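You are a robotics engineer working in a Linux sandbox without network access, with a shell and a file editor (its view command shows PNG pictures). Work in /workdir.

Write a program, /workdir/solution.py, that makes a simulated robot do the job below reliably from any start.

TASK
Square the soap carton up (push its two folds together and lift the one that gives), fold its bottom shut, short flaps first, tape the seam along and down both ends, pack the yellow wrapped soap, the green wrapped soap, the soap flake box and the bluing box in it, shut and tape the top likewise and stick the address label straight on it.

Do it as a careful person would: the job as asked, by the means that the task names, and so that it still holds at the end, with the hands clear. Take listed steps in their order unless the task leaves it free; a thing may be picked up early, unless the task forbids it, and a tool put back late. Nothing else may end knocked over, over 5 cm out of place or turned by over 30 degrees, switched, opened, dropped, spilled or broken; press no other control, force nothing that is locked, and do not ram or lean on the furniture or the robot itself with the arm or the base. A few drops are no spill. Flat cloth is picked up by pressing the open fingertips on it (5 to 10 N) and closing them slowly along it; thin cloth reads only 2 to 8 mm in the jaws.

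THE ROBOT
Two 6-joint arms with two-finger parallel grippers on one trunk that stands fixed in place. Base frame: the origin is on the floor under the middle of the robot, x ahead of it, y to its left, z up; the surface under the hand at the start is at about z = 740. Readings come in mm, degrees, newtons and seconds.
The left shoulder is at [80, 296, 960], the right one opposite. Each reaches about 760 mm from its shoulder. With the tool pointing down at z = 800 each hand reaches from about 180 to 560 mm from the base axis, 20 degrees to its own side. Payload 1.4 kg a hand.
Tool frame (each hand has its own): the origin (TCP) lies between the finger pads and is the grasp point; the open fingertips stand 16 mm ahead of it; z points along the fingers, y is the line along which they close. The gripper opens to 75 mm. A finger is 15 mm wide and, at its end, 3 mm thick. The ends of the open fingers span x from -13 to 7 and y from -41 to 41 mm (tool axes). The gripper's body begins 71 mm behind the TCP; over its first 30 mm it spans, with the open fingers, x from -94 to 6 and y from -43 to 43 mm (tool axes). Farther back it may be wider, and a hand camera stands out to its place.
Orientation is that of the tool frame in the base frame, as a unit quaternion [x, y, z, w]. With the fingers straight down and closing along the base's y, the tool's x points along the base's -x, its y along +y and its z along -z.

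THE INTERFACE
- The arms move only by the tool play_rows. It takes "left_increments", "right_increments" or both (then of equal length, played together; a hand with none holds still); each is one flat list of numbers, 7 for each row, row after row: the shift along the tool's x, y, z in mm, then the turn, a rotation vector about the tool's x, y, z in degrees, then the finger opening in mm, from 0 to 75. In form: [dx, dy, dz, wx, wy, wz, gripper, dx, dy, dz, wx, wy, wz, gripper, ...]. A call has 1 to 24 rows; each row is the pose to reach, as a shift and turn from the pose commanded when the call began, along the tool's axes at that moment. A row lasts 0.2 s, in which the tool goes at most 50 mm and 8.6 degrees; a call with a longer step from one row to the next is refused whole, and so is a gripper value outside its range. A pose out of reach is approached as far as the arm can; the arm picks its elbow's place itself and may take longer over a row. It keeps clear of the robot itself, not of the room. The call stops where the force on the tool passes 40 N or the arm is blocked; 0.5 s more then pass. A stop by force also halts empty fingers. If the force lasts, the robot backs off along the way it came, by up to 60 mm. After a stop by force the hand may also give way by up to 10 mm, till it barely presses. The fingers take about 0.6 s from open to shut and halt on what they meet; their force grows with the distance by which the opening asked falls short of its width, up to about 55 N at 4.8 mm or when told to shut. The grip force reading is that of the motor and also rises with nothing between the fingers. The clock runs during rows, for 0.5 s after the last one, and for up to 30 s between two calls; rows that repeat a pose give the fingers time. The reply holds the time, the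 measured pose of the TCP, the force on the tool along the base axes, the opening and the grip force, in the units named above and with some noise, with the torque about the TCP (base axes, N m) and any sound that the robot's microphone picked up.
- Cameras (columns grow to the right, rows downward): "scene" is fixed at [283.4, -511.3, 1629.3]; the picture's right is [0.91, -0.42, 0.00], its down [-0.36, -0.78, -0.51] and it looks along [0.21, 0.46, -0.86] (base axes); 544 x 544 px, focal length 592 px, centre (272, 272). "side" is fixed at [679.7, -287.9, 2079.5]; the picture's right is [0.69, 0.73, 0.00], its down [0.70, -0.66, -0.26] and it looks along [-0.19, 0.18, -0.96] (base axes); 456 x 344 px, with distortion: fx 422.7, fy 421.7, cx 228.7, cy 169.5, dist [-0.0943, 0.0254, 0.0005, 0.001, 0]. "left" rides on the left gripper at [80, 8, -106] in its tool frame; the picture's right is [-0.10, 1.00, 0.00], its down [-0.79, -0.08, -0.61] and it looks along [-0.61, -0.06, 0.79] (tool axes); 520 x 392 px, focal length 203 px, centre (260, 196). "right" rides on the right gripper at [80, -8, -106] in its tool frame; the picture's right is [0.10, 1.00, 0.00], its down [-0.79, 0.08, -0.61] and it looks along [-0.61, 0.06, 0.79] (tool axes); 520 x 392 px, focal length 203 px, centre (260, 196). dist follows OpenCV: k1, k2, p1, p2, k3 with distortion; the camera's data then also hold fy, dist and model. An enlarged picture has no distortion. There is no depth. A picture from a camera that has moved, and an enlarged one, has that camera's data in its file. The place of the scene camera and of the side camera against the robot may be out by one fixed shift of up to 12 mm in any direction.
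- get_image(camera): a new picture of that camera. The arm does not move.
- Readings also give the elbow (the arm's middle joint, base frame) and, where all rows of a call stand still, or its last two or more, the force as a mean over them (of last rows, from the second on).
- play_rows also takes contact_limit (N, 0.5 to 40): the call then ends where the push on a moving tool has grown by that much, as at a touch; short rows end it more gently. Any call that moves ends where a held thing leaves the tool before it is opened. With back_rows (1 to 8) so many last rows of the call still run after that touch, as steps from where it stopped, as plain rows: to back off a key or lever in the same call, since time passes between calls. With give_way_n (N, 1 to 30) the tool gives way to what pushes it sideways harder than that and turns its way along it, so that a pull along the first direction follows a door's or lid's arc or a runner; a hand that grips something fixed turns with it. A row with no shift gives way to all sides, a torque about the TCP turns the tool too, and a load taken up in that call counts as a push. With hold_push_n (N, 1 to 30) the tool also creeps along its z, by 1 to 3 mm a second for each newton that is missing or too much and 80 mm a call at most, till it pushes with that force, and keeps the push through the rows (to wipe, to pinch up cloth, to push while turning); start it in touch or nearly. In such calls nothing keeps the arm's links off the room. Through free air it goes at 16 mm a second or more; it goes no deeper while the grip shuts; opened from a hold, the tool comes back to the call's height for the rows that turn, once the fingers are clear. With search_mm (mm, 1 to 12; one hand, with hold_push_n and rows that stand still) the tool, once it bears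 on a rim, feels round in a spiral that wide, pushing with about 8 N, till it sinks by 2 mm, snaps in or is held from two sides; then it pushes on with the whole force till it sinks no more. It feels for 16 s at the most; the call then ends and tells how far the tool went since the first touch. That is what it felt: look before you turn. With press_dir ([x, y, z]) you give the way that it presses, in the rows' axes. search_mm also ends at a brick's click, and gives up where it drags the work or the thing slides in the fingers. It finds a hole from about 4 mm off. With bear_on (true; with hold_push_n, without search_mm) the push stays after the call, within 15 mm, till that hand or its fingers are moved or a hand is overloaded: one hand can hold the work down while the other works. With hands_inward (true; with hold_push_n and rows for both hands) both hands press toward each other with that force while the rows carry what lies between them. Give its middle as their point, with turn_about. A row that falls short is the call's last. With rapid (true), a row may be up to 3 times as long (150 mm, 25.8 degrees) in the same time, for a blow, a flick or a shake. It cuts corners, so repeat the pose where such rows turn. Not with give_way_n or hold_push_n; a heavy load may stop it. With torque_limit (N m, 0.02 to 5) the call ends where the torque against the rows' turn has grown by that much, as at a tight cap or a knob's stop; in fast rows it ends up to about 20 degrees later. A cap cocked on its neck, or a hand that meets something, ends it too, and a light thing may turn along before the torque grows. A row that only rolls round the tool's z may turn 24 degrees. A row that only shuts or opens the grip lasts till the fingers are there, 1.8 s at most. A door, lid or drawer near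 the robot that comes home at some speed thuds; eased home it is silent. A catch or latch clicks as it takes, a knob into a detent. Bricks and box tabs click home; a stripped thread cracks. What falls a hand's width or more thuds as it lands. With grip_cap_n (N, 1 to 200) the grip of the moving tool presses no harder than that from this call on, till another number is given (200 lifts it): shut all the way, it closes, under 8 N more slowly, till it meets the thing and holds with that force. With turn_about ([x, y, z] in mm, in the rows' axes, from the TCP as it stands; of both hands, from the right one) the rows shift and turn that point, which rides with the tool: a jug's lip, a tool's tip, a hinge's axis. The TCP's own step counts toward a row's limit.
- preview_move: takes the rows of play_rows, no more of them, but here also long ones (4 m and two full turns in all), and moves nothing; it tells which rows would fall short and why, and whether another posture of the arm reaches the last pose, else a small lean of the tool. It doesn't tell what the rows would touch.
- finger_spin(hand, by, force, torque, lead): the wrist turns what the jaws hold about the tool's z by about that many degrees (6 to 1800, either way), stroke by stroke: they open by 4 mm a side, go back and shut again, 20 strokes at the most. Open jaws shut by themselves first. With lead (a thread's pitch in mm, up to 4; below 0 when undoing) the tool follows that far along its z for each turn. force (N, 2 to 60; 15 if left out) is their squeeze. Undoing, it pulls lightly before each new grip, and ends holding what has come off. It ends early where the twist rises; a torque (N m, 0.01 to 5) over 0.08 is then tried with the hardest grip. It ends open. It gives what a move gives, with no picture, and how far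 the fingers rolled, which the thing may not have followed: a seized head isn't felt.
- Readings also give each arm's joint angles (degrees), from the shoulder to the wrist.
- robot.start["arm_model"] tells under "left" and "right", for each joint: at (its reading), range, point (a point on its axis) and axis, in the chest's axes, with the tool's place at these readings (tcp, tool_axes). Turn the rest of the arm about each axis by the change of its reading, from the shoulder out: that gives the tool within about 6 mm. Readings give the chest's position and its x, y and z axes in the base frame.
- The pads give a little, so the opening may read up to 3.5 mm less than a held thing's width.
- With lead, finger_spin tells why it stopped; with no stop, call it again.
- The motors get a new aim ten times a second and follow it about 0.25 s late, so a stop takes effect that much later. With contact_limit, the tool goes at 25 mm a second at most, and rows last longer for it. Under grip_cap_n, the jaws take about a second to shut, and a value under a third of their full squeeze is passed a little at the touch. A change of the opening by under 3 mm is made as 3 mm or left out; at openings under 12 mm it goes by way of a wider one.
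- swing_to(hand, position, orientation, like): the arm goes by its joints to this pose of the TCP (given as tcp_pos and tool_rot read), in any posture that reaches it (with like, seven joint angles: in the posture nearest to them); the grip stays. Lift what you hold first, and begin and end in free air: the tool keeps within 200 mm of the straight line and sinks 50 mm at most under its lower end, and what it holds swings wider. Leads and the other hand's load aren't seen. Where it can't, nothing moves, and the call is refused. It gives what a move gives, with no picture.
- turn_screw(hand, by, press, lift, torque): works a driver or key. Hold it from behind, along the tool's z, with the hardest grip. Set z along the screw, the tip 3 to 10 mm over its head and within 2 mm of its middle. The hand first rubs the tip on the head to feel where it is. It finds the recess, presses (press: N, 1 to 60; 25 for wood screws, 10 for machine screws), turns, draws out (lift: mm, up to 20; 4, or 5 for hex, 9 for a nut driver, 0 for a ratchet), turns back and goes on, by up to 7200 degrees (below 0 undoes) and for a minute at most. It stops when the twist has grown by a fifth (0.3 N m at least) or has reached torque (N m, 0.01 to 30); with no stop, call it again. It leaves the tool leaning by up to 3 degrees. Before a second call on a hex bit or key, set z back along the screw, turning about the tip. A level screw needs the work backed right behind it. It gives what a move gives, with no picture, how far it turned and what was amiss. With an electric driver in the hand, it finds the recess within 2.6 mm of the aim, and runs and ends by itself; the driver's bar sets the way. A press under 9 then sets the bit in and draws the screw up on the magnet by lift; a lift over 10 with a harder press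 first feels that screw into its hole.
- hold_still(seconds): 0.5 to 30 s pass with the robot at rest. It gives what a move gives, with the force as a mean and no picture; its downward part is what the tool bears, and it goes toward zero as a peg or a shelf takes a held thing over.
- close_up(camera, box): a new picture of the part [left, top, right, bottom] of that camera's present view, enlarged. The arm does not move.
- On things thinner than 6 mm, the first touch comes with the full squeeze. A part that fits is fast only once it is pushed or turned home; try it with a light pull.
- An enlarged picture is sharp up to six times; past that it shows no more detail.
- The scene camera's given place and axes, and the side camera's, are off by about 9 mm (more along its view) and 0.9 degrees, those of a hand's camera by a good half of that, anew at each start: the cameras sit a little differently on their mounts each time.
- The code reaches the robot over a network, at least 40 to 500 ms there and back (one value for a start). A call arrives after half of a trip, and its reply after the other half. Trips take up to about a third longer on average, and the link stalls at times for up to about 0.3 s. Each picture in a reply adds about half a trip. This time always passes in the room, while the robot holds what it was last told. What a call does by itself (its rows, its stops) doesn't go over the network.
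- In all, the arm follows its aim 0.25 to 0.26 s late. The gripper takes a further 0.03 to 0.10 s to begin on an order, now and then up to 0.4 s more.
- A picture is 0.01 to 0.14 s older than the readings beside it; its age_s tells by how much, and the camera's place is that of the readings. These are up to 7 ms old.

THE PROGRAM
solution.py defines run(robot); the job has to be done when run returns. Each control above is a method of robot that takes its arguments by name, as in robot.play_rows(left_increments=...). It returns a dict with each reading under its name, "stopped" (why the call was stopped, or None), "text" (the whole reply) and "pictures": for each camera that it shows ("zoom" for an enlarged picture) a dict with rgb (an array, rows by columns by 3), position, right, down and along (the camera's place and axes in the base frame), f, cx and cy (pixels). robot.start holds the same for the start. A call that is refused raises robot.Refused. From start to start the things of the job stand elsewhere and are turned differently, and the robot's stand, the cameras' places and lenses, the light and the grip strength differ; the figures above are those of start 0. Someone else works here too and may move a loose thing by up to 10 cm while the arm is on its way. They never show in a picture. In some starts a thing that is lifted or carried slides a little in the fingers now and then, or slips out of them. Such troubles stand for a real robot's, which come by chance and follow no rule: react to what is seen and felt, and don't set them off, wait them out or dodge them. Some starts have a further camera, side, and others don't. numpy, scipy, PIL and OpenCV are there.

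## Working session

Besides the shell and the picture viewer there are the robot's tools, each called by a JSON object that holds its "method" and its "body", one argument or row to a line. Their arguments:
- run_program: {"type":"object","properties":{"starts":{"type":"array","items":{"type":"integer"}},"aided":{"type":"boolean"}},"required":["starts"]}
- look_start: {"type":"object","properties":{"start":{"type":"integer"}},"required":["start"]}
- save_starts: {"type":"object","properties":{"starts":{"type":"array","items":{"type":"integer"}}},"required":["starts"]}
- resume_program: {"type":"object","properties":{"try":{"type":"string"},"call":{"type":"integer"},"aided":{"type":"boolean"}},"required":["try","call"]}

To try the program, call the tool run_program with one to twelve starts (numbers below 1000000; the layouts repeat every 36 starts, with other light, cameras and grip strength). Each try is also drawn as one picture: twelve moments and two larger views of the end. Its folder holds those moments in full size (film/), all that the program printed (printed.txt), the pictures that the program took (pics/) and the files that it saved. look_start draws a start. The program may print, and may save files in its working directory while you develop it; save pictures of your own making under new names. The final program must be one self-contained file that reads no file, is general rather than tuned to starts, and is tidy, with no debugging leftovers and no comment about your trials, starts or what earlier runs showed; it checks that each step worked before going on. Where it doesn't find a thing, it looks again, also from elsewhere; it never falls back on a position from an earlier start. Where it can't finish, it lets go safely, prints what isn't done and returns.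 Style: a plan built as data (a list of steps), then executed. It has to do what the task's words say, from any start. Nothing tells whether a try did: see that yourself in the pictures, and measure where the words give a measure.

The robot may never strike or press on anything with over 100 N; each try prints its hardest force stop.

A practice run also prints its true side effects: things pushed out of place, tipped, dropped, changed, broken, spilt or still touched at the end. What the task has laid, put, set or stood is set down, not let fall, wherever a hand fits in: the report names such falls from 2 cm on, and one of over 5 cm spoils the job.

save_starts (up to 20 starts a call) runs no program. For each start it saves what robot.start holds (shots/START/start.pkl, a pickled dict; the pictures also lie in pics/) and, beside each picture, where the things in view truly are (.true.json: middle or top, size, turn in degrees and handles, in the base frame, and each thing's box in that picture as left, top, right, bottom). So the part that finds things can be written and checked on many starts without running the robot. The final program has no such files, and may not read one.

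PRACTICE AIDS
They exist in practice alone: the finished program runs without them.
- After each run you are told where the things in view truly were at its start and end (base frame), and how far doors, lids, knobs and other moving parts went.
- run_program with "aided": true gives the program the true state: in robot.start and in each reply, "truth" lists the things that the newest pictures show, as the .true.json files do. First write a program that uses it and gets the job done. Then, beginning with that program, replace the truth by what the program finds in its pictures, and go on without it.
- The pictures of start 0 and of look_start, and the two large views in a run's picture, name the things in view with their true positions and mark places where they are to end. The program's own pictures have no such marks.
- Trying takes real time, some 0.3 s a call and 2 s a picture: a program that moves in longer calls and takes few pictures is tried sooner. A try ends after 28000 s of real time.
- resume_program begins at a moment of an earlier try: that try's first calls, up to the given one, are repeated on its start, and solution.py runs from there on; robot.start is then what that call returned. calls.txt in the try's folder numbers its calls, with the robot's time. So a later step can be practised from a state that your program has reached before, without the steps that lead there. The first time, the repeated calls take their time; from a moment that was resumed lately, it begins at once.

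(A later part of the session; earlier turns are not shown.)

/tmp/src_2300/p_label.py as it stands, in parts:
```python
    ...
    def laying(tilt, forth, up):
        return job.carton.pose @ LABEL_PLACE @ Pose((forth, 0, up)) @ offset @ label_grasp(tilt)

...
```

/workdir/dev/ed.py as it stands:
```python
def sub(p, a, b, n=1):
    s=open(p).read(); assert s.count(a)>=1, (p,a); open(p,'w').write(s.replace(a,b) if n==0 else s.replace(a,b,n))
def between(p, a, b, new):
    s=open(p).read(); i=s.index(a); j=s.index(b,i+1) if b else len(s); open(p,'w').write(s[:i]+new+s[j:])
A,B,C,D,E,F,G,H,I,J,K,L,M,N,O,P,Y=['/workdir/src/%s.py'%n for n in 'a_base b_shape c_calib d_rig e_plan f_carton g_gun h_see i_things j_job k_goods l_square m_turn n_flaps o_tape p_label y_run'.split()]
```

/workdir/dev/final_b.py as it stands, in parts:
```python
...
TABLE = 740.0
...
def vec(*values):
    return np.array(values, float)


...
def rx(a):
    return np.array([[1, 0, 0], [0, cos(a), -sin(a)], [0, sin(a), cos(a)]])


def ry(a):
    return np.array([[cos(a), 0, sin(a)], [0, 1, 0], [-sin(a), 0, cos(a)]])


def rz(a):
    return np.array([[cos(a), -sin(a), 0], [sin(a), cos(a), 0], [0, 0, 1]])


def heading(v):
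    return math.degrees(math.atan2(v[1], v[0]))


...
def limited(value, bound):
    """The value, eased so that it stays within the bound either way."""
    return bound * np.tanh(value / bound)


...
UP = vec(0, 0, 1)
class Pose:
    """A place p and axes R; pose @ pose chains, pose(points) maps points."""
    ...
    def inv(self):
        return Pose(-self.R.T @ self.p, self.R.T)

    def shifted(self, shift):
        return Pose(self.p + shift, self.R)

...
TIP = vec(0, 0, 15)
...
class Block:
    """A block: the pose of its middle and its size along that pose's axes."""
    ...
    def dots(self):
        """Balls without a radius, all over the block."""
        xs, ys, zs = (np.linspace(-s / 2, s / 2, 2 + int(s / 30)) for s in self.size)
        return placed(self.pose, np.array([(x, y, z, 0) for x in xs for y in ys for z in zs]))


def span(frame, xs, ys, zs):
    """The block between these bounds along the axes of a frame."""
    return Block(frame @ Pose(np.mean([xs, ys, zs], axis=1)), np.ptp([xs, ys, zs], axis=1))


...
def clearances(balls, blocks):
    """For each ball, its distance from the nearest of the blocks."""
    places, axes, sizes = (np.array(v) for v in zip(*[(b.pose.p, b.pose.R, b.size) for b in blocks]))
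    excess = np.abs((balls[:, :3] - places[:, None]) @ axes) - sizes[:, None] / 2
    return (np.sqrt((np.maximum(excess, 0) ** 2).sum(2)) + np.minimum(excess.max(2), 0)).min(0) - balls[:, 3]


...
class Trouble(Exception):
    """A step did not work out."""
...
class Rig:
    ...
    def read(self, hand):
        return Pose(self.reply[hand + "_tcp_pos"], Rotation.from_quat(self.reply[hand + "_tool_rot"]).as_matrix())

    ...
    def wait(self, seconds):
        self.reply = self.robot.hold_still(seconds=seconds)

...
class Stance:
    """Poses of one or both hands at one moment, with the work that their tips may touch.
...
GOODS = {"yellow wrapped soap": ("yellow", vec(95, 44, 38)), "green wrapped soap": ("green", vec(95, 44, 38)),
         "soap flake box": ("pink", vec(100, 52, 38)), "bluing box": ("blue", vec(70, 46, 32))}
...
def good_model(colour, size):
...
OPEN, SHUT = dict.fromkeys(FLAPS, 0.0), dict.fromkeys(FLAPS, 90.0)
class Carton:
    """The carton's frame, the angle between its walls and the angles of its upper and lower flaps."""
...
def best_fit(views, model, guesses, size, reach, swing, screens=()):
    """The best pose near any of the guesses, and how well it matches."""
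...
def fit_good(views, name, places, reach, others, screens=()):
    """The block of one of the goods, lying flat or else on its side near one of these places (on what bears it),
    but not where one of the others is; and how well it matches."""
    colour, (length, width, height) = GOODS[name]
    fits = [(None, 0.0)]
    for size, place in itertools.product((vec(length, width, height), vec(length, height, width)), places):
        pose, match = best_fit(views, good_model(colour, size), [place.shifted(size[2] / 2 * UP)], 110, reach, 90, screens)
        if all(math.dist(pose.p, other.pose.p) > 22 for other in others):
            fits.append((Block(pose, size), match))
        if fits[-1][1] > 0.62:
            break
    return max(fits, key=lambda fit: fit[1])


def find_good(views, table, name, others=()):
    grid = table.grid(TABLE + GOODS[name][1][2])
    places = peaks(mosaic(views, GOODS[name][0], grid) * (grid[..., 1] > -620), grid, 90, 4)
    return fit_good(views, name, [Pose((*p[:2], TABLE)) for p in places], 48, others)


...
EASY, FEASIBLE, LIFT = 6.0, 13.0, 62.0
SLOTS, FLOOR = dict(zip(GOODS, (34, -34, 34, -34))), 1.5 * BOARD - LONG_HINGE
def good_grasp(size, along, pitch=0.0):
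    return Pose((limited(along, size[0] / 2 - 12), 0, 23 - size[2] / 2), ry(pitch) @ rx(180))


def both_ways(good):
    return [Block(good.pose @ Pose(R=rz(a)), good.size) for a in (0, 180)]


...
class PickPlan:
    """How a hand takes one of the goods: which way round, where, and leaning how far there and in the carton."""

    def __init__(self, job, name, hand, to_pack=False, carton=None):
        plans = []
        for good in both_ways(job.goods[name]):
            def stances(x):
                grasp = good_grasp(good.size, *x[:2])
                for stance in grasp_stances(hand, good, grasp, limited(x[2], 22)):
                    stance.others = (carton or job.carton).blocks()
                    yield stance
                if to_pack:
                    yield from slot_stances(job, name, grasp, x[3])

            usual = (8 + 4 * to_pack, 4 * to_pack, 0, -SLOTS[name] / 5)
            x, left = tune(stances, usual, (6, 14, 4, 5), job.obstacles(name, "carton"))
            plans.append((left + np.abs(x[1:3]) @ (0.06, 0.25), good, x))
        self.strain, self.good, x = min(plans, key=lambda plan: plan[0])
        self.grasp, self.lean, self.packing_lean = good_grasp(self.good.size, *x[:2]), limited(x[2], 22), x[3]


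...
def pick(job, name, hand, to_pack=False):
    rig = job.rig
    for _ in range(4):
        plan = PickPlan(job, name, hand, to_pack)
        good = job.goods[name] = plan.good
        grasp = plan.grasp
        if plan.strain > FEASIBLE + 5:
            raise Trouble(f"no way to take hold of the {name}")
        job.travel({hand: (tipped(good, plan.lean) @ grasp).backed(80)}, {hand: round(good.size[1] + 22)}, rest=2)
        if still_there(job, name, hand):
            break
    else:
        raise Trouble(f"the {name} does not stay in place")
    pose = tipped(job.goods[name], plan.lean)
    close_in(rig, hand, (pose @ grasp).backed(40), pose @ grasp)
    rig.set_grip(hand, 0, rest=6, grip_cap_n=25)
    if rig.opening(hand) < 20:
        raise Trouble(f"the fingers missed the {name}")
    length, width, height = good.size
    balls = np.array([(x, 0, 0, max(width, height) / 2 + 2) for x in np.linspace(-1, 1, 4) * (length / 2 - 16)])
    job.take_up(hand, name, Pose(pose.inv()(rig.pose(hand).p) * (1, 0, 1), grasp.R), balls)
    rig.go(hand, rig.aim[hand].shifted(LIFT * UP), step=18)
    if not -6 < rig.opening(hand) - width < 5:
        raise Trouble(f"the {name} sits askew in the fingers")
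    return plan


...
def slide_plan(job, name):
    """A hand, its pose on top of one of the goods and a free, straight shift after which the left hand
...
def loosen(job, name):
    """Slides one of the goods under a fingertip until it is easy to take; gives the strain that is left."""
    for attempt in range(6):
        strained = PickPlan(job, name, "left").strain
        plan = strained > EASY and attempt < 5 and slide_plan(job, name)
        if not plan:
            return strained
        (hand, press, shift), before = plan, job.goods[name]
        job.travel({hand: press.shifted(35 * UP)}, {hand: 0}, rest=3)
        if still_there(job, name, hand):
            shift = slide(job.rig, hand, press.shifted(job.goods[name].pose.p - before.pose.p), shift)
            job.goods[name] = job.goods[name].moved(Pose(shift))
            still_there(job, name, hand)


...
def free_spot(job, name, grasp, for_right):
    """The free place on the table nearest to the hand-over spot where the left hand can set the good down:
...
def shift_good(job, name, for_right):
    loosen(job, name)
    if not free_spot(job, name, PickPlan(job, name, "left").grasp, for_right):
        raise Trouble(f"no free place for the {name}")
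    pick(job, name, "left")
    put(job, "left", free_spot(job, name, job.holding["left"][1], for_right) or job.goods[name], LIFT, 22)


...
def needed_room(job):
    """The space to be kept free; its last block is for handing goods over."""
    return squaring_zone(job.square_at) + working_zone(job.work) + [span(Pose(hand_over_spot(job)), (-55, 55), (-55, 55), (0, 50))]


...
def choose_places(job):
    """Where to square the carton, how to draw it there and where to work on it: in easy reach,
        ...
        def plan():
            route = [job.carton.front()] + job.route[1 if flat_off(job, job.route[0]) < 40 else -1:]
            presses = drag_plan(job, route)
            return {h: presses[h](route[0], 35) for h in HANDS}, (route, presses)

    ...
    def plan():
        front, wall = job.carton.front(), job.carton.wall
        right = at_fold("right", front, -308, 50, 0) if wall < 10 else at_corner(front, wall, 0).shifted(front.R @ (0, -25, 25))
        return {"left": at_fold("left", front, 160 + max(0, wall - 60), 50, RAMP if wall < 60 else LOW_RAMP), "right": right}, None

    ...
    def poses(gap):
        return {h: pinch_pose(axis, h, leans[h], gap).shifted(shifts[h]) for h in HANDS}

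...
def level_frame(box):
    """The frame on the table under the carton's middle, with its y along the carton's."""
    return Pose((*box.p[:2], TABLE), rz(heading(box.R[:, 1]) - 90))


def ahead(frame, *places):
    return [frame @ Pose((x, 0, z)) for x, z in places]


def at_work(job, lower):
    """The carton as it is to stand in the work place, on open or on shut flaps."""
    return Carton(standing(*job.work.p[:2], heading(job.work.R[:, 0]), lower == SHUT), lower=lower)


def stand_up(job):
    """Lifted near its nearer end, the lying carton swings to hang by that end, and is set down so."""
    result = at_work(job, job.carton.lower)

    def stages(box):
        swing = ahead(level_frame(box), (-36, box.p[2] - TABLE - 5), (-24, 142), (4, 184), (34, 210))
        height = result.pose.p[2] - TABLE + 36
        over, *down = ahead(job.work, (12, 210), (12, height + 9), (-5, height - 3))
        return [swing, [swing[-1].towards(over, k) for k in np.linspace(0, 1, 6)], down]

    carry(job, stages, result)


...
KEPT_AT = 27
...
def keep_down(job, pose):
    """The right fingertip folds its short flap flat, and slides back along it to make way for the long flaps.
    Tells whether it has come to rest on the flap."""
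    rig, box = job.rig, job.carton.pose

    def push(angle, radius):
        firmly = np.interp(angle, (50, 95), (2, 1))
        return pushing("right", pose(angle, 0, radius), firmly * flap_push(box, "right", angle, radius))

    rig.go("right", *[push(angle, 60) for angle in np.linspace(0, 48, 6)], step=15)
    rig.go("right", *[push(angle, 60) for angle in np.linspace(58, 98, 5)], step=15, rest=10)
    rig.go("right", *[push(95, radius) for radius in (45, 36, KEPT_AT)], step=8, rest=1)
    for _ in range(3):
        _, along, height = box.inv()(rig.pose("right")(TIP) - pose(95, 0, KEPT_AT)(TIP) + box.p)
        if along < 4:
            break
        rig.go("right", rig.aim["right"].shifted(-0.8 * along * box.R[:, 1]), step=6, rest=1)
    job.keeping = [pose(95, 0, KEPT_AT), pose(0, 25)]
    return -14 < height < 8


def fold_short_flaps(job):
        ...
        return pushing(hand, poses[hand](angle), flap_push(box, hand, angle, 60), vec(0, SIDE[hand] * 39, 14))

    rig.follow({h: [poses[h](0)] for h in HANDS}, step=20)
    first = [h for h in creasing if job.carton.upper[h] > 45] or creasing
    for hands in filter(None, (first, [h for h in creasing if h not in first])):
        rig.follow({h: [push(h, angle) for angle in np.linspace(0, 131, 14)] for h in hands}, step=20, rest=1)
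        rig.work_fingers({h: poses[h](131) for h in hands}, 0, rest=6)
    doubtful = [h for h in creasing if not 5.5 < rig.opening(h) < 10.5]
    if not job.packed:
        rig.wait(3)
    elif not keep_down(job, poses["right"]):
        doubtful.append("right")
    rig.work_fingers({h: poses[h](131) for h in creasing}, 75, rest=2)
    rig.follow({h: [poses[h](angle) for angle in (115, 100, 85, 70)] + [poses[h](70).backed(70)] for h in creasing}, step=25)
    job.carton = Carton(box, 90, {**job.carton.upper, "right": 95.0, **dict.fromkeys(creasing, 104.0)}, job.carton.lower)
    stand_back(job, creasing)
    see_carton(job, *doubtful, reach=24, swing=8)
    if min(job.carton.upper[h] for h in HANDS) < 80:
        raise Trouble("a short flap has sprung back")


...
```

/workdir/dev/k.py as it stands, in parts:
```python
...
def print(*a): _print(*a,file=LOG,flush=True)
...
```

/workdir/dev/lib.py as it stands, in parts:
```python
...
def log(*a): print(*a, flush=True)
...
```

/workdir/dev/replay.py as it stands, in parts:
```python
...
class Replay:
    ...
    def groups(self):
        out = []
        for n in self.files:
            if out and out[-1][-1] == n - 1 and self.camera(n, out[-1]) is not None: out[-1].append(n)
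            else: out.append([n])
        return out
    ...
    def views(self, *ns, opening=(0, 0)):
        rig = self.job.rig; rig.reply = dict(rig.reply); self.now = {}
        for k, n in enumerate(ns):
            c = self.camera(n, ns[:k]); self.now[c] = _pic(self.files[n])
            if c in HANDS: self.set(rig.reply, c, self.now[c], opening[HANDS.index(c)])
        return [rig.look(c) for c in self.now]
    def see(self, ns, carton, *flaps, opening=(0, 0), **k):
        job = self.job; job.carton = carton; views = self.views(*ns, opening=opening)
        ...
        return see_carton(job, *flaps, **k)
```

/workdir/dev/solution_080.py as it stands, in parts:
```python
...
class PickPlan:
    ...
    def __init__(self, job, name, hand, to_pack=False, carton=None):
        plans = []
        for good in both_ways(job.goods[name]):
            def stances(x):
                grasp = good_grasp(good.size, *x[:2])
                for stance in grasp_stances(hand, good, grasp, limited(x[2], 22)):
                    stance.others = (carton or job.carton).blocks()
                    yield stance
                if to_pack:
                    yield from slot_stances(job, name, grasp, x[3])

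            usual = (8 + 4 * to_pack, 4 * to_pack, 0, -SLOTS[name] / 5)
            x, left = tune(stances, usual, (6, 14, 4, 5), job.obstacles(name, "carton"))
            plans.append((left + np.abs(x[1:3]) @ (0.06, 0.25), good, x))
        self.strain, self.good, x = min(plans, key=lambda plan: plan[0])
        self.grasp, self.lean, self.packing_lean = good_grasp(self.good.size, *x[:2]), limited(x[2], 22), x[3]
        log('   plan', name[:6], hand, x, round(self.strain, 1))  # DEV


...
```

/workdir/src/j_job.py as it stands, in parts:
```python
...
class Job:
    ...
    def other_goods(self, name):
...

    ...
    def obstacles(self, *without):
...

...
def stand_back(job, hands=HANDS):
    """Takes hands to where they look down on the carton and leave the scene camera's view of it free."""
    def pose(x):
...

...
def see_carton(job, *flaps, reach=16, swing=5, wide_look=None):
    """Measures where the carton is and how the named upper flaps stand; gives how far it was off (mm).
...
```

```bash
cd /workdir && export OMP_NUM_THREADS=1 OPENBLAS_NUM_THREADS=1; cat > dev/r7.py <<'E'
exec(open('/workdir/dev/replay.py').read())
R = Replay('083_start1042'); job = R.job; choose_places(job); job.packed, job.goods = job.goods, {}
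print(R.see((421, 422, 423), at_work(job, SHUT), reach=32, swing=8, opening=(75, 0)), job.carton.pose.p, heading(job.carton.pose.R[:, 0]))
box = job.carton.pose; print('tip', box.inv()(job.rig.pose('right')(TIP)))
c = Carton(box, 90, {**job.carton.upper, 'right': 95.0, 'left': 104.0}, SHUT)
print(R.see((434, 435, 436), c, reach=24, swing=8, opening=(75, 0)), box.inv()(job.carton.pose.p), heading(job.carton.pose.R[:, 0]))
print('tip', box.inv()(job.rig.pose('right')(TIP)), job.carton.pose.inv()(job.rig.pose('right')(TIP)))
print(R.see((434, 435, 436), c, 'right', reach=24, swing=8, opening=(75, 0)), job.carton.upper, box.inv()(job.carton.pose.p))
E
time python3 dev/r7.py 2>&1 | tail -20
```

```text
calibrated {'left': 1384, 'right': 1059, 'scene': 98} 0.2194948389235667
places [ 426. -214.  740.] 4.0 route 2 work [ 429. -175.  740.] cost 3.4 2.6
17.80841534753749 [ 427.5 -182.2  792.2] 39.161947560022824
tip [  -2.3 -150.4  107.5]
   weak 0.18
8.780952009453141 [1.3 6.4 0. ] 38.24379111045614
tip [  -8.3 -120.7   26.2] [  -7.5 -127.2   26.2]
   weak 0.18
9.173799370015521 {'left': 104.0, 'right': np.float64(94.0), 'far': 0.0, 'near': 0.0} [2.4 6.5 0. ]
real	0m44.287s
user	0m43.528s
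sys	0m3.069s
```

```bash
cd /workdir && cat src/e_plan.py | sed -n 1,110p; grep -n "def limited" -A4 src/a_base.py; sed -n 1,60p dev/dry.py
```

```text
# ---------------------------------------------------------------- choosing postures

class Stance:
    """Poses of one or both hands at one moment, with the work that their tips may touch.
    Poses that are only commanded, in order to press on something, need to clear nothing but the robot."""

    offsets = dict.fromkeys(HANDS, np.zeros(6))

    def __init__(self, poses, work=(), openings=None, held=(), others=(), commanded=False, apart=25):
        self.poses, self.work, self.openings, self.held = poses, list(work), openings or {}, held
        self.others, self.commanded, self.apart = list(others), commanded, apart


COMFORT = vec(10, 10, 14, 10, 10, 12)


def own_clearances(hand, q, opening, balls):
    """Clearances to the robot's body: as they are, or as the robot reckons them by its readings if that is less."""
    room, read = clearances(balls, ROBOT), q - Stance.offsets[hand]
    if room.min() > 50:
        return room
    return np.minimum(room, 5 + clearances(hand_balls(hand, forward(hand, read), opening, read), ROBOT))


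def strain(stance, obstacles):
    """How far joints and clearances fall short of what is comfortable; all zero if they don't."""
    parts, bodies = [], []
    for hand, pose in stance.poses.items():
        q, opening = inverse(hand, pose), stance.openings.get(hand, 0)
        parts.append(1.5 * (COMFORT - np.minimum(q - SAFE_RANGE[:, 0], SAFE_RANGE[:, 1] - q)))
        bodies.append(hand_balls(hand, pose, opening, q))
        parts.append(14 - own_clearances(hand, q, opening, bodies[-1]))
        if stance.commanded:
            continue
        behind_tips = np.linalg.norm(gripper_balls(opening)[:, [0, 2]] - (0, 15), axis=1)
        wanted = np.r_[np.clip(0.2 * behind_tips - 3, -3, 12), np.full(9, 15)]
        parts.append(wanted - clearances(bodies[-1], stance.work + [TABLE_TOP]))
        parts.append(14 - clearances(bodies[-1], obstacles + stance.others))
    if len(stance.held):
        parts.append(10 - clearances(stance.held, obstacles + ROBOT))
        bodies[-1] = np.vstack([bodies[-1], stance.held])
    if len(bodies) == 2:
        parts.append(stance.apart - balls_apart(*bodies))
    return np.maximum(np.concatenate(parts), 0)


def worst(stances, obstacles):
    return max(strain(stance, obstacles).max() for stance in stances)


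def minimise(residuals, x, rounds=14, longest=1.5):
    """Damped Gauss-Newton steps on the sum of squares; gives the numbers and their residuals."""
    now, damping = residuals(x), 1.0
    for _ in range(rounds):
        slopes = np.array([residuals(x + d) - now for d in 0.02 * np.eye(len(x))]).T / 0.02
        for _ in range(5):
            step = np.linalg.solve(slopes.T @ slopes + damping * np.eye(len(x)), -slopes.T @ now)
            step *= min(1.0, longest / (np.abs(step).max() + 1e-9))
            after = residuals(x + step)
            if after @ after < now @ now:
                break
            damping, longest = 5 * damping, 0.6 * np.abs(step).max()
        else:
            break
        gain, x, now, damping = now @ now - after @ after, x + step, after, damping / 3
        if gain < 0.3 + 0.01 * (now @ now):
            break
    return x, now


def tune(stances_of, usual, leeway, obstacles=(), starts=()):
    """The numbers near the usual ones for which all stances are comfortable, and the worst strain left."""
    usual, leeway, best = np.array(usual, float), np.array(leeway, float), None

    def residuals(x):
        return np.concatenate([2 * x] + [strain(s, list(obstacles)) for s in stances_of(usual + leeway * x)])

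    for first in (usual, *starts):
        x, left = minimise(residuals, (np.array(first) - usual) / leeway)
        if best is None or left @ left < best[0]:
            best = left @ left, usual + leeway * x, left[len(x):].max()
        if best[2] < 3:
            break
    return best[1:]


def leaning(frame, toward, left, spin):
    """Fingers down in a frame, the hand spun about them and then leant along its x and y."""
    return frame.R @ turn((-left, toward, 0)) @ rz(spin) @ DOWN


# ---------------------------------------------------------------- ways through free air

class Space:
    """Tells which joint angles of one arm keep clear of blocks and of the other arm."""

    def __init__(self, rig, hand, blocks, other, opening, held):
        self.hand, self.blocks, self.other = hand, list(blocks) + ROBOT + [TABLE_TOP], other
        self.opening, self.held = opening, held
        self.low, self.high = (SAFE_RANGE + rig.offsets[hand][:, None] + (2, -2)).T
        self.ends = []

    def balls(self, q):
        pose = forward(self.hand, q)
        return np.vstack([hand_balls(self.hand, pose, self.opening, q), placed(pose, self.held)])

    def room(self, q):
        balls = self.balls(q)
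        own = own_clearances(self.hand, q, self.opening, balls[:len(balls) - len(self.held)])
70:def limited(value, bound):
71-    """The value, eased so that it stays within the bound either way."""
72-    return bound * np.tanh(value / bound)
73-
74-
import sys
exec(open('/workdir/dev/lib.py').read())
V=int(os.environ.get('V',0)); DEV.notes=False; DEV.now=0
_log=log
def log(*a):
    if V: _log(*a)
    if a[0]=='   spot' and a[2]<11: MOVES.append('(%s %d)'%(a[1][0],a[2]))
def where(): return '/'.join('%s:%d'%(f.name,f.lineno) for f in traceback.extract_stack() if f.filename[-14:-3].count('_') and f.filename.startswith('/workdir/src') and 'd_rig' not in f.filename)[-34:]
class Fake:
    class Refused(Exception): pass
    def __init__(s):
        s.P={'left':Pose((317,235,1004),DOWN),'right':Pose((271,-17,958),DOWN)}; s.g={h:75. for h in HANDS}; s.t=0; s.job=None; s.pics=0; s.bad={}
        s.start=s.reply(); s.start['pictures']={'scene':dict(rgb=np.zeros((8,8,3),np.uint8),f=1,cx=1,cy=1,position=(0,0,0),right=(1,0,0),down=(0,1,0),along=(0,0,1))}
    def reply(s):
        r=dict(time_s=s.t,stopped=None,text='heard: rip\n' if s.job and s.job.holding.get('right',(0,))[0]=='gun' else '',pictures={})
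        if r['text'] and 'rip' in s.job.rig.heard and s.job.rig.aim['right'].p[2]>1 and getattr(s,'cut',0): r['text']='heard: snap'
        for h in HANDS:
            r[h+'_tcp_pos']=s.P[h].p; r[h+'_tool_rot']=Rotation.from_matrix(s.P[h].R).as_quat(); r[h+'_ft_force']=(0,0,0); r[h+'_joint angles']=[0]*7
            o=s.g[h]
            if o==0 and s.job:
                j=s.job; p=s.P[h].p
                if h in j.holding: n=j.holding[h][0]; o=21.8 if n=='gun' else .4 if n=='label' else GOODS[n][1][1]
                elif any(np.linalg.norm(g.pose.p-p)<40 for g in j.goods.values()): o=min(j.goods.values(),key=lambda g:np.linalg.norm(g.pose.p-p)).size[1]
                elif np.linalg.norm(j.gun((-205,30,0))-p)<50: o=21.8
                elif s.what.endswith('long flap'): o=2.6
                elif s.what.endswith('short flaps'): o=7.5
                elif 'label' in s.what: o=.4
            r[h+'_opening']=o
        return r
    def flag(s,k,v):
        if k.startswith('limit') and v>-2 or k=='arms' and ('label' in s.what and v>-8 or v>4) or k=='l~robot' and v>-9 or k=='strain fold_long_flap' and v>-10.5: return
        s.bad[k]=min(s.bad.get(k,99),round(v))
    def play_rows(s,**k):
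        rows={h:np.reshape(k[h+'_increments'],(-1,7)) for h in HANDS if h+'_increments' in k}; P0=dict(s.P); j=s.job
        for i in range(len(next(iter(rows.values())))):
            for h,r in rows.items():
                P=P0[h]@Pose(r[i,:3],turn(r[i,3:6])); a,b=s.P[h].gap(P); assert a<50.01 and b<8.61,(a,b); s.P[h]=P; s.g[h]=r[i,6]
            s.t+=.2
            if not j.carton: continue
            B={}
            for h in HANDS:
                P=j.rig.to_true(h,s.P[h]); q=inverse(h,P); B[h]=np.vstack([hand_balls(h,P,round(s.g[h]),q),placed(P,j.rig.held[h])])
                if h in rows:
                    room=j.rig.room(h,s.P[h])
                    if room<1: s.flag('limit %s J%d'%(h[0],1+np.minimum(q-SAFE_RANGE[:,0],SAFE_RANGE[:,1]-q).argmin()),room)
                    for n,bl in dict(j.things(),clutter=j.clutter,robot=ROBOT).items():
                        if n=='carton': continue
                        c=clearances(B[h],bl)
                        if c.min()<3 and not (c.argmin()<len(FINGER_BALLS)*2 and (n[:6] in s.what or n=='gun' and 'tape' in s.what or n=='feeder' and 'label' in s.what or n in GOODS and (s.what in ('make room','bring the goods within reach') or s.what.startswith('pack')))): s.flag('%s~%s'%(h[0],n[:7])+('(%d)@%s'%(c.argmin()-2*len(FINGER_BALLS),where()) if V else ''),c.min())
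            d=balls_apart(B['left'],B['right']).min()
            if d<10: s.flag('arms',d)
        s.t+=1.0; return s.reply()
    def hold_still(s,seconds): s.t+=seconds; return s.reply()
def survey_stub(job):
    job.__dict__.update(pload('dev/jobs/%d.pkl'%LAYOUT)); 
    if os.environ.get('R'):
        rnd=np.random.default_rng(int(os.environ['R'])*100+LAYOUT); name=list(GOODS)[rnd.integers(4)]
        for _ in range(200):
            a=rnd.uniform(0,360); g=job.goods[name]; g=Block(Pose(g.pose.p+rnd.uniform(40,100)*vec(cos(a),sin(a),0),rz(rnd.uniform(-25,25))@g.pose.R),g.size)
            if clearances(g.dots(),job.obstacles(name)).min()>8 and job.table.holds(g.corners(),5).all(): job.goods[name]=g; break
```

```bash
cd /workdir && export OMP_NUM_THREADS=1 OPENBLAS_NUM_THREADS=1; cat > dev/e1.py <<'E'
exec(open('/workdir/dev/ed.py').read())
# 1 swing
sub(M, '''    """Lifted near its nearer end, the lying carton swings to hang by that end, and is set down so."""
    result = at_work(job, job.carton.lower)

    def stages(box):
        swing = ahead(level_frame(box), (-36, box.p[2] - TABLE - 5), (-24, 142), (4, 184), (34, 210))
''', '''    """Lifted near its nearer end, the lying carton swings to hang by that end, and is set down so.
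    It is drawn back as it rises if its far end would sweep over something."""
    result, things = at_work(job, job.carton.lower), np.vstack([block.dots() for block in job.obstacles("carton")])

    def stages(box):
        frame = level_frame(box)
        back = 20 * sum(clearances(things, [span(frame, (0, far), (-125, 125), (0, 100))]).min() < 8 for far in (180, 163, 146))
        swing = ahead(frame, (-36, box.p[2] - TABLE - 5), (-24 - 0.3 * back, 142), (4 - 0.7 * back, 184), (34 - back, 210))
        log('  back', back)  # DEV
''')
# 2 on end
sub(I, '''    """The block of one of the goods, lying flat or else on its side near one of these places (on what bears it),
    but not where one of the others is; and how well it matches."""
    colour, (length, width, height) = GOODS[name]
    fits = [(None, 0.0)]
    for size, place in itertools.product((vec(length, width, height), vec(length, height, width)), places):
        pose, match = best_fit(views, good_model(colour, size), [place.shifted(size[2] / 2 * UP)], 110, reach, 90, screens)
''', '''    """The block of one of the goods, lying flat, on its side or on its end near one of these places (on what bears it),
    but not where one of the others is; and how well it matches."""
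    colour, flat = GOODS[name]
    ways = (flat, Pose(flat[2] / 2 * UP)), (flat[[0, 2, 1]], Pose(flat[1] / 2 * UP)), (flat, Pose(flat[0] / 2 * UP, ry(-90)))
    fits = [(None, 0.0)]
    for (size, resting), place in itertools.product(ways, places):
        pose, match = best_fit(views, good_model(colour, size), [place @ resting], 110, reach, 90, screens)
''')
sub(K, '''def both_ways(good):
    return [Block(good.pose @ Pose(R=rz(a)), good.size) for a in (0, 180)]
''', '''def on_end(good):
    return good.pose.R[2, 0] > 0.5


def ways_round(good):
    """The same block in each frame in which it can be taken."""
    if on_end(good):
        return [Block(good.pose @ Pose(R=rx(a)), np.abs(rx(a) @ good.size)) for a in (0, 180, 90, 270)]
    return [Block(good.pose @ Pose(R=rz(a)), good.size) for a in (0, 180)]
''')
sub(K, 'both_ways(', 'ways_round(', 0)
sub(K, '''    """How a hand takes one of the goods: which way round, where, and leaning how far there and in the carton."""

    def __init__(self, job, name, hand, to_pack=False, carton=None):
        plans = []
''', '''    """How a hand takes one of the goods: which way round, where, and leaning how far there and in the carton.
    One that stands on end is taken aslant, so that it can be laid flat."""

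    def __init__(self, job, name, hand, to_pack=False, carton=None):
        plans, upended = [], on_end(job.goods[name])
        most_lean = 0.1 if upended else 22
''')
sub(K, 'limited(x[2], 22)', 'limited(x[2], most_lean)', 0)
sub(K, '''            usual = (8 + 4 * to_pack, 4 * to_pack, 0, -SLOTS[name] / 5)
''', '''            usual = (20, 46, 0, 0) if upended else (8 + 4 * to_pack, 4 * to_pack, 0, -SLOTS[name] / 5)
''')
sub(K, '''        plan = strained > EASY and attempt < 5 and slide_plan(job, name)
''', '''        plan = strained > EASY and attempt < 5 and not on_end(job.goods[name]) and slide_plan(job, name)
''')
# 3 keep down
sub(N, '''    job.keeping = [pose(95, 0, KEPT_AT), pose(0, 25)]
    return -14 < height < 8
''', '''    job.keeping = [pose(95, 0, KEPT_AT), pose(0, 25)]
    return height
''')
E
python3 dev/e1.py; cat > dev/r8.py <<'E'
exec(open('/workdir/dev/replay.py').read())
R = Replay('083_start1041'); job = R.job; choose_places(job)
print(R.groups()[-14:])
job.packed = {n: job.goods.pop(n) for n in list(GOODS)[:3]}; job.packed = {n: Block(Pose((420,-175,780)), g.size) for n, g in job.packed.items()}
job.carton = at_work(job, SHUT)
gs = [g for g in R.groups() if 460 <= g[0] <= 479]
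for g in gs:
    v = R.views(*g, opening=(75, 75)); good, m = find_good(v, job.table, 'bluing box', job.other_goods('bluing box')); print(g, good and (good.pose.p, good.pose.R[2], heading(good.pose.R[:, 1]), good.size), m)
v = [x for g in gs[-3:] for x in R.views(*g, opening=(75, 75))]
good, m = find_good(v, job.table, 'bluing box', job.other_goods('bluing box')); print('all', good.pose.p, good.pose.R[2], heading(good.pose.R[:, 1]), m)
E
time python3 dev/r8.py 2>&1 | tail
```

```text
calibrated {'left': 1410, 'right': 1178, 'scene': 159} 0.22430085094745622
places [ 370. -182.  740.] 0.0 route 2 work [ 429. -175.  740.] cost 9.0 2.6
[[544, 545], [550, 551, 552], [555, 556], [557, 558, 559], [561, 562, 563], [565, 566], [569, 570], [575, 576, 577], [580, 581], [582, 583, 584], [586, 587, 588], [590, 591], [594, 595], [600, 601, 602]]
[462, 463, 464] (array([343. , 106.2, 775. ]), array([1., 0., 0.]), 126.89874593542355, array([70., 46., 32.])) 0.3575554850043079
[465, 466, 467] (array([342.2, 103.5, 775. ]), array([1., 0., 0.]), 129.39208260379397, array([70., 46., 32.])) 0.4538651417884895
[469, 470, 471] (array([343.8, 106.5, 775. ]), array([1., 0., 0.]), 129.39208260379397, array([70., 46., 32.])) 0.2965240086005873
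[473, 474] (array([342. , 105.5, 775. ]), array([1., 0., 0.]), 128.90749937468055, array([70., 46., 32.])) 0.485391105040095
[477, 478] (array([342.5, 106. , 775. ]), array([1., 0., 0.]), 132.2995819784745, array([70., 46., 32.])) 0.5058179286561525
all [342.5 105.8 775. ] [1. 0. 0.] 128.90749937468055 0.5260330351808336
real	0m41.735s
user	0m41.076s
sys	0m3.113s
```

```bash
cd /workdir && export OMP_NUM_THREADS=1 OPENBLAS_NUM_THREADS=1; cat > dev/e2.py <<'E'
exec(open('/workdir/dev/ed.py').read())
sub(N, '''    Tells whether it has come to rest on the flap."""''', '''    Gives how much higher it has come to rest than it would on the flat flap."""''')
sub(N, '''    if not job.packed:
        rig.wait(3)
    elif not keep_down(job, poses["right"]):
        doubtful.append("right")
''', '''    height = keep_down(job, poses["right"]) if job.packed else 0
    if not job.packed:
        rig.wait(3)
''')
sub(N, '''    stand_back(job, creasing)
    see_carton(job, *doubtful, reach=24, swing=8)
''', '''    if height < -15:
        job.carton.upper["right"] = 20.0
        raise Trouble("the fingertip has slid off the right flap")
    stand_back(job, creasing)
    see_carton(job, *doubtful, *["right"] * (height > 8), reach=24, swing=8)
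''')
E
python3 dev/e2.py; cat > dev/r9.py <<'E'
exec(open('/workdir/dev/replay.py').read())
R = Replay('083_start1041'); job = R.job; choose_places(job); job.zone = needed_room(job)
job.carton = at_work(job, SHUT); Stance.offsets = job.rig.offsets
rnd = np.random.default_rng(1); log = lambda *a: print('     ', *a) if a[0] == '   plan' else None
for k in range(14):
    name = 'bluing box' if k < 9 else list(GOODS)[k % 3]; size = GOODS[name][1]
    p, yaw = ((342.5, 106), 39) if k == 0 else ((rnd.uniform(290, 420), rnd.uniform(20, 140)), rnd.uniform(0, 180))
    job.goods = {name: Block(Pose((*p, TABLE + size[0] / 2), rz(yaw) @ ry(-90)), size)}
    if clearances(job.goods[name].dots(), job.obstacles(name)).min() < 3: continue
    print(name, np.round(p), round(yaw)); plan = PickPlan(job, name, 'left'); job.goods[name] = plan.good
    spot = free_spot(job, name, plan.grasp, True); print('      spot', spot and spot.pose.p, plan.good.size)
E
time python3 dev/r9.py 2>&1 | tail -50
```

```text
places [ 370. -182.  740.] 0.0 route 2 work [ 429. -175.  740.] cost 9.0 2.6
bluing box [342. 106.] 39
         plan bluing left [19.1 55.5  0.6  0. ] 3.8
      spot [312.5  82.5 756. ] [70. 46. 32.]
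bluing box [357. 134.] 26
         plan bluing left [19.9 53.3  0.   0. ] 3.3
      spot [312.5  82.5 756. ] [70. 46. 32.]
bluing box [413.  57.] 76
         plan bluing left [ 19.6 118.6   0.    0. ] 10.1
      spot None [70. 32. 46.]
bluing box [398.  69.] 99
         plan bluing left [23.4 96.1  0.2  0. ] 6.8
      spot None [70. 32. 46.]
bluing box [294. 110.] 97
         plan bluing left [19.6 66.8  0.   0. ] 4.3
      spot None [70. 32. 46.]
bluing box [333. 115.] 55
         plan bluing left [20. 46.  0.  0.] 2.8
      spot [312.5  82.5 756. ] [70. 46. 32.]
bluing box [349.  36.] 73
         plan bluing left [20.1 48.9  0.2  0. ] 3.0
      spot [312.5  82.5 756. ] [70. 46. 32.]
bluing box [316.  51.] 135
         plan bluing left [20.  50.1 -0.4  0. ] 3.2
      spot [312.5  82.5 763. ] [70. 32. 46.]
bluing box [326.  78.] 177
         plan bluing left [20.9 40.3 -0.5  0. ] 4.4
      spot [312.5  82.5 763. ] [70. 32. 46.]
yellow wrapped soap [415. 107.] 97
         plan yellow left [  1.8 127.8   1.3   0. ] 14.9
      spot None [95. 38. 44.]
green wrapped soap [326.  39.] 175
         plan green  left [20.4 97.3  0.   0. ] 7.0
      spot None [95. 44. 38.]
soap flake box [357.  34.] 112
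         plan soap f left [20. 47.  0.  0.] 2.8
      spot [312.5  82.5 766. ] [100.  38.  52.]
yellow wrapped soap [391.  94.] 165
         plan yellow left [20.8 85.1 -0.   0. ] 5.6
      spot None [95. 38. 44.]
green wrapped soap [295.  83.] 83
         plan green  left [20. 46.  0.  0.] 2.8
      spot [312.5  82.5 759. ] [95. 44. 38.]
real	2m36.403s
user	2m29.489s
sys	0m0.140s
```

```bash
cd /workdir && export OMP_NUM_THREADS=1 OPENBLAS_NUM_THREADS=1; cat > dev/e3.py <<'E'
exec(open('/workdir/dev/ed.py').read())
sub(K, '''        log('   plan', name[:6]''', '''        self.laying = good_grasp(self.good.size, x[0], min(x[1], 48))
        log('   plan', name[:6]''')
sub(K, "* (1, 0, 1), grasp.R), balls)", "* (1, 0, 1), plan.laying.R), balls)")
sub(K, 'PickPlan(job, name, "left").grasp', 'PickPlan(job, name, "left").laying', 0)
sub(L, 'PickPlan(job, name, "left").grasp', 'PickPlan(job, name, "left").laying', 0)
E
python3 dev/e3.py; grep -n "laying" src/*.py | cut -c1-170; sed -n 60,140p dev/dry.py; python3 dev/cv.py 083 1041 -l 880 1010; cat runs/083_start1041/printed.txt | head -5
```

```text
src/k_goods.py:82:        self.laying = good_grasp(self.good.size, x[0], min(x[1], 48))
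src/k_goods.py:128:    job.take_up(hand, name, Pose(pose.inv()(rig.pose(hand).p) * (1, 0, 1), plan.laying.R), balls)
src/k_goods.py:274:    if not free_spot(job, name, PickPlan(job, name, "left").laying, for_right):
src/k_goods.py:284:    while others and not free_spot(job, name, PickPlan(job, name, "left").laying, True):
src/l_square.py:117:        if in_way(job, name) or worth_moving and free_spot(job, name, PickPlan(job, name, "left").laying, False):
src/p_label.py:18:def laying_label(job, grip, tilt, forth, up):
src/p_label.py:29:    """The clamp and grip with which the hand keeps clear of the carton, at the feeder and in laying the label."""
src/p_label.py:38:                yield Stance({"left": laying_label(job, grip, *place), "right": on_label(job, 42)}, job.carton.blocks())
src/p_label.py:79:    laying = functools.partial(laying_label, job, label_clamp(25).inv() @ job.holding["left"][1])
src/p_label.py:85:    approach(job, lambda: ({"left": laying(10, 8, 85), "right": finger(110, 60)}, None), {"right": 0})
src/p_label.py:86:    rig.go("left", laying(10, 8, 62), step=12, rest=1)
src/p_label.py:87:    rig.settle("left", laying(10, 8, 62), within=1)
src/p_label.py:89:    rig.go("left", *[lag @ laying(*place) for place in ((10, 7, 38), (20, 3, 22), (30, 0, 6))], step=7, rest=1)
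src/p_label.py:93:    rig.go("left", laying(30, -15, 6), step=5)
src/p_label.py:94:    rig.go("left", laying(30, -40, 8), laying(30, -75, 45), step=15)
            if clearances(g.dots(),job.obstacles(name)).min()>8 and job.table.holds(g.corners(),5).all(): job.goods[name]=g; break
        job.table.near+=rnd.choice([-5,0,5]); job.table.left+=rnd.choice([-5,0,5])
    for h in HANDS: job.rig.robot.P[h]=forward(h,SURVEY[h][-1])
    job.rig.reply=job.rig.robot.reply()
    for h in HANDS: job.rig.told[h]=job.rig.read(h); job.rig.aim[h]=job.rig.pose(h); job.rig.led[h]=inverse(h,job.rig.aim[h])
def teleport(job):
    for h in HANDS: job.rig.robot.P[h]=REST[h]
    job.rig.reply=job.rig.robot.reply()
    for h in HANDS: job.rig.told[h]=job.rig.read(h); job.rig.aim[h]=job.rig.pose(h); job.rig.led[h]=inverse(h,job.rig.aim[h])
def see_carton(job,*f,**k): job.rig.robot.pics+=3; return 0
def see_close(job,model,guess,size,hand): job.rig.robot.pics+=2; return guess

def tape_shows(job): return True
_loosen=slide_plan
def slide_plan(job,name):
    p=_loosen(job,name); out.append('     slide %s %s %s'%(name[:5],job.goods[name].pose.p[:2].round(),p and (p[0],p[2][:2].round().tolist()))); return p
_put=put
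def put(job,hand,place,*a):
    if hand=='left': MOVES.append(job.holding[hand][0][0]+('' if robot.what.startswith('pack') else '*'))
    _put(job,hand,place,*a)
def check_stub(job): stand_back(job)
def dev_gun(job,tag): job.rig.robot.cut=tag=='bottom'
def dev_note(job,tag): pass
_tune=tune
def tune(*a,**k):
    x,left=_tune(*a,**k); who=sys._getframe(1).f_code.co_qualname.split('.')[0]
    if left>6 and who not in ('PickPlan','slide_plan'): robot.flag('strain '+who,-left)
    return x,left
if os.environ.get('OFF'):
    _carry=carry; OFF=[float(v) for v in os.environ['OFF'].split(',')]
    def carry(job,*a):
        _carry(job,*a); P=job.carton.pose; job.carton.pose=Pose(P.p+(OFF[0],OFF[1],0),rz(OFF[2])@P.R)
    def bring_to_work(job,*a): pass
def slide(rig,hand,press,shift):
    rig.go(hand,press.shifted(14*UP),press,press.shifted(shift),press.shifted(shift+45*UP)); return shift
for LAYOUT in [int(a) for a in sys.argv[1:]] or sorted(int(os.path.basename(f)[:-4]) for f in glob.glob('dev/jobs/*.pkl')):
    robot=Fake(); job=robot.job=Job(robot); out=[]; MOVES=[]; c0=time.process_time()
    for what,step,*args in PLAN[:int(os.environ.get("N",99))]:
        if os.environ.get('Q') and step not in (survey,make_room,draw_near,gather_goods,pack):
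            if step==turn_upright: job.carton=at_work(job,SHUT); robot.what='x'; [setattr(robot,'job',None), None]; teleport(job); robot.job=job
            continue
        robot.what=what; robot.bad={}; t0=robot.t; c1=time.process_time(); log('---',what)
        try: {survey:survey_stub,check_label:check_stub}.get(step,step)(job,*args)
        except Trouble as e: pdump('dev/dry%d.pkl'%LAYOUT,job,robot); out.append('   TROUBLE %s: %s %s'%(what,e,[f.name for f in traceback.extract_tb(e.__traceback__)][1:])); break
        finally:
            if robot.bad: out.append('   %s: %s'%(what,robot.bad))
        log('    t %.0f cpu %.1f'%(robot.t-t0,time.process_time()-c1))
    print('layout',LAYOUT,'sim %.0f s, %d pics, cpu %.0f'%(robot.t,robot.pics,time.process_time()-c0),*MOVES,*['\n'+o for o in out],flush=True)
429:880 430:881 431:882 432:884 433:886 434:888 435:890 436:891 437:891Z 438:892I 439:892I 440:901 441:902Z 442:902Z 443:905 444:906 445:907 446:908 447:910 448:911 449:912 450:916 451:917 452:920 453:921 454:922 455:923swing_to 456:924swing_to 457:930 458:930Z 459:931Z 460:931Z 461:937 462:937Z 463:938Z 464:938Z 465:944I 466:944I 467:945I 468:952 469:952I 470:953I 471:953I 472:957 473:957I 474:957I 475:964 476:965 477:966I 478:966I 479:972 480:973Z 481:973Z 482:974I 483:975I 484:975I 485:983 486:983I 487:984I 488:984I 489:988 490:988I 491:988I 492:994 493:996 494:996I 495:996I 496:1000 497:1000 498:1007 499:1009 500:1009Z 501:1010Z
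pack the bluing box: stopped: stopped in row 5 (right hand): the held thing left the tool; the commanded pose is now the measured one
look again: the bluing box is not to be seen
pack the bluing box: the bluing box is not to be seen
pack the bluing box: the bluing box is not to be seen
pack the bluing box: the bluing box is not to be seen
```

```bash
cd /workdir && export OMP_NUM_THREADS=1 OPENBLAS_NUM_THREADS=1; grep -n "def _run" -B2 -A25 dev/dbg.py; grep -n "def pload" -A10 dev/dbg.py; grep -n "def dev_step" -A12 dev/dbg.py; grep -n "def dev_start" -A16 dev/dbg.py; python3 dev/cv.py 083 1038 -l 160 215; sed -n 110,194p src/e_plan.py
```

```text
128:def pload(name, robot=0):
129-    u = _U(open(name, 'rb')); u.robot = robot; return u.load()
130-def dev_done(job, number, what):
131-    rig = job.rig; rig.wait(0.5); r = rig.reply
132-    pdump('/workdir/dev/ck/%.2f_%d_%d.pkl' % (r['time_s'], r['left_tcp_pos'][0], r['right_tcp_pos'][0]), (what, job, DEV.mine, DEV.calls), rig.robot)
133-    log('DONE', number, what, 'call', DEV.calls, 't=%.1f real %.0f cpu %.0f' % (r['time_s'], time.time() - T0, time.process_time()))
134-def dev_start(job):
135-    robot = Spy(job.rig.robot); job.rig.robot = robot; r = robot.start; DEV.now = r['time_s']
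136-    if r['time_s'] < 1: return job, 0
137-    def far(f):
138-        t, a, b = map(float, os.path.basename(f)[:-4].split('_'))
143:def dev_step(job, number, first, what):
144-    if first <= number <= DEV.last: log('---', number, what); return True
145-class Enough(BaseException): pass
146-def dev_trouble(job, what, trouble):
147-    log('TROUBLE', what, trouble, [(f.name, f.lineno) for f in traceback.extract_tb(trouble.__traceback__)][1:]); st(job.rig)
148-    try: dev_shot(job, 800)
149-    except Exception: pass
150-    DEV.troubles += 1
151-    if DEV.troubles >= DEV.stop_on_trouble: raise Enough()
152-_Rig_init = Rig.__init__
153-def _init(self, robot):
154-    if 'scene' not in robot.start.get('pictures', {}): robot = type('R', (), dict(start=dict(robot.start, pictures={'scene': dict(rgb=np.zeros((8, 8, 3), np.uint8), f=1, cx=1, cy=1, position=(0, 0, 0), right=(1, 0, 0), down=(0, 1, 0), along=(0, 0, 1))}), real=robot))
155-    _Rig_init(self, robot); self.robot = getattr(robot, 'real', robot) if isinstance(robot, type) else robot
134:def dev_start(job):
135-    robot = Spy(job.rig.robot); job.rig.robot = robot; r = robot.start; DEV.now = r['time_s']
136-    if r['time_s'] < 1: return job, 0
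137-    def far(f):
138-        t, a, b = map(float, os.path.basename(f)[:-4].split('_'))
139-        return 5 * abs(t - r['time_s']) + abs(a - r['left_tcp_pos'][0]) + abs(b - r['right_tcp_pos'][0]) - os.path.getmtime(f) * 1e-9
140-    f = min(glob.glob('/workdir/dev/ck/*.pkl'), key=far); what, old, DEV.mine, DEV.calls = pload(f, robot); log('RESTORED', what, f)
141-    job.__dict__.update(old.__dict__); job.rig.reply = r; Stance.offsets = job.rig.offsets
142-    return job, [p[0] for p in PLAN].index(what) + 1
143-def dev_step(job, number, first, what):
144-    if first <= number <= DEV.last: log('---', number, what); return True
145-class Enough(BaseException): pass
146-def dev_trouble(job, what, trouble):
147-    log('TROUBLE', what, trouble, [(f.name, f.lineno) for f in traceback.extract_tb(trouble.__traceback__)][1:]); st(job.rig)
148-    try: dev_shot(job, 800)
149-    except Exception: pass
150-    DEV.troubles += 1
81:162 82:171hold_still 83:174 84:179 85:180Z 86:180Z 87:180I 88:191 89:191Z 90:191I 91:192I 92:196 93:198 94:200 95:205 96:206 97:211 98:214
        own = own_clearances(self.hand, q, self.opening, balls[:len(balls) - len(self.held)])
        return min(clearances(balls, self.blocks).min(), own.min(), balls_apart(balls, self.other).min() - 8)

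    def free(self, q):
        """Well clear, or near an end of the way and no closer to things than that end is."""
        return self.room(q) >= min([22] + [room - 1.5 + 0.7 * np.abs(q - end).max() for end, room in self.ends])

    def open_between(self, a, b):
        count = int(np.abs((b - a) * JOINT_REACH).sum() / 14) + 2
        return all(self.free(a + (b - a) * share) for share in (0.5 + 0.618 * np.arange(count)) % 1)

    def way(self, start, goal):
        """Joint angles from start to goal, by way of as few and as near postures as can be found."""
        self.ends = [(q, self.room(q)) for q in (start, goal)]
        if self.open_between(start, goal):
            return [start, goal]
        random = np.random.default_rng(0)
        trees = [[start]], [[goal]]
        for k in range(1500):
            mine, theirs = trees[k % 2], trees[1 - k % 2]
            stem = mine[random.integers(len(mine))]
            spread = random.choice([4, 10, 20]) * vec(0.7, 0.7, 0.7, 1.2, 1.2, 1.5)
            share = random.choice([0, 0.3, 0.5])
            q = np.clip(stem[-1] + share * (theirs[0][0] - stem[-1]) + random.normal(0, spread), self.low, self.high)
            if self.free(q) and self.open_between(stem[-1], q):
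                mine.append(stem + [q])
                for branch in sorted(theirs, key=lambda b: np.abs(b[-1] - q).sum())[:2]:
                    if self.open_between(q, branch[-1]):
                        return self.shortened((mine[-1] + branch[::-1])[::1 - 2 * (k % 2)])
        raise Trouble(f"no free way for the {self.hand} hand")

    def shortened(self, way):
        for _ in range(3):
            for i in range(len(way) - 2, 0, -1):
                if self.open_between(way[i - 1], way[i + 1]):
                    del way[i]
                    continue
                nearer = 0.6 * way[i] + 0.2 * (way[i - 1] + way[i + 1])
                if self.free(nearer) and all(self.open_between(nearer, way[j]) for j in (i - 1, i + 1)):
                    way[i] = nearer
        return way


JOINT_REACH = vec(6, 6, 5, 4, 3, 2)


def row_joints(hand, way, step):
    """Joint angles along a way, one row of motion apart."""
    rows = [way[0]]
    for a, b in zip(way, way[1:]):
        count = int(np.abs(b - a).max() / 0.8) + 1
        fine = [a + (b - a) * (i + 1) / count for i in range(count)]
        for q in fine[:-1]:
            far, turned = forward(hand, rows[-1]).gap(forward(hand, q))
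            if far > 0.8 * step or turned > step / 7:
                rows.append(q)
        rows.append(b)
    return rows


def travel(rig, goals, blocks, grips=None, step=44.0, rest=0):
    """Takes one or both hands through free air to their goals, together where that is safe."""
    grips = grips or {}
    for hand in rig.unsure & set(goals):
        rig.resync(hand)
    at = {h: inverse(h, rig.pose(h) if h not in goals else rig.aim[h]) for h in HANDS}
    spaces = {h: Space(rig, h, blocks, None, max(rig.grip[h], grips.get(h, 0)), rig.held[h]) for h in HANDS}
    ends = {h: inverse(h, goal) for h, goal in goals.items()}
    order = sorted(goals, key=lambda h: -balls_apart(spaces[h].balls(ends[h]), spaces[OTHER[h]].balls(at[OTHER[h]])).min())
    rows = {}
    for hand in order:
        if rig.room(hand, goals[hand]) < -2:
            raise Trouble(f"out of reach for the {hand} hand")
        spaces[hand].other = spaces[OTHER[hand]].balls(at[OTHER[hand]])
        rows[hand] = row_joints(hand, spaces[hand].way(at[hand], ends[hand]), step)
        at[hand] = ends[hand]
    if len(order) == 2:
        first, second = order
        for wait in range(0, len(rows[first]) + 3, 3):
            later = rows[second][:1] * wait + rows[second]
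            pairs = [(rows[first][min(k, len(rows[first]) - 1)], q) for k, q in enumerate(later + later[-1:] * len(rows[first]))]
            if all(balls_apart(spaces[first].balls(a), spaces[second].balls(b)).min() > 25 for a, b in pairs):
                break
        rows[second] = later
    rig.follow({h: [forward(h, q) for q in rows[h][1:]] for h in rows}, grips, step=49, spin=8.4, rest=rest)
```

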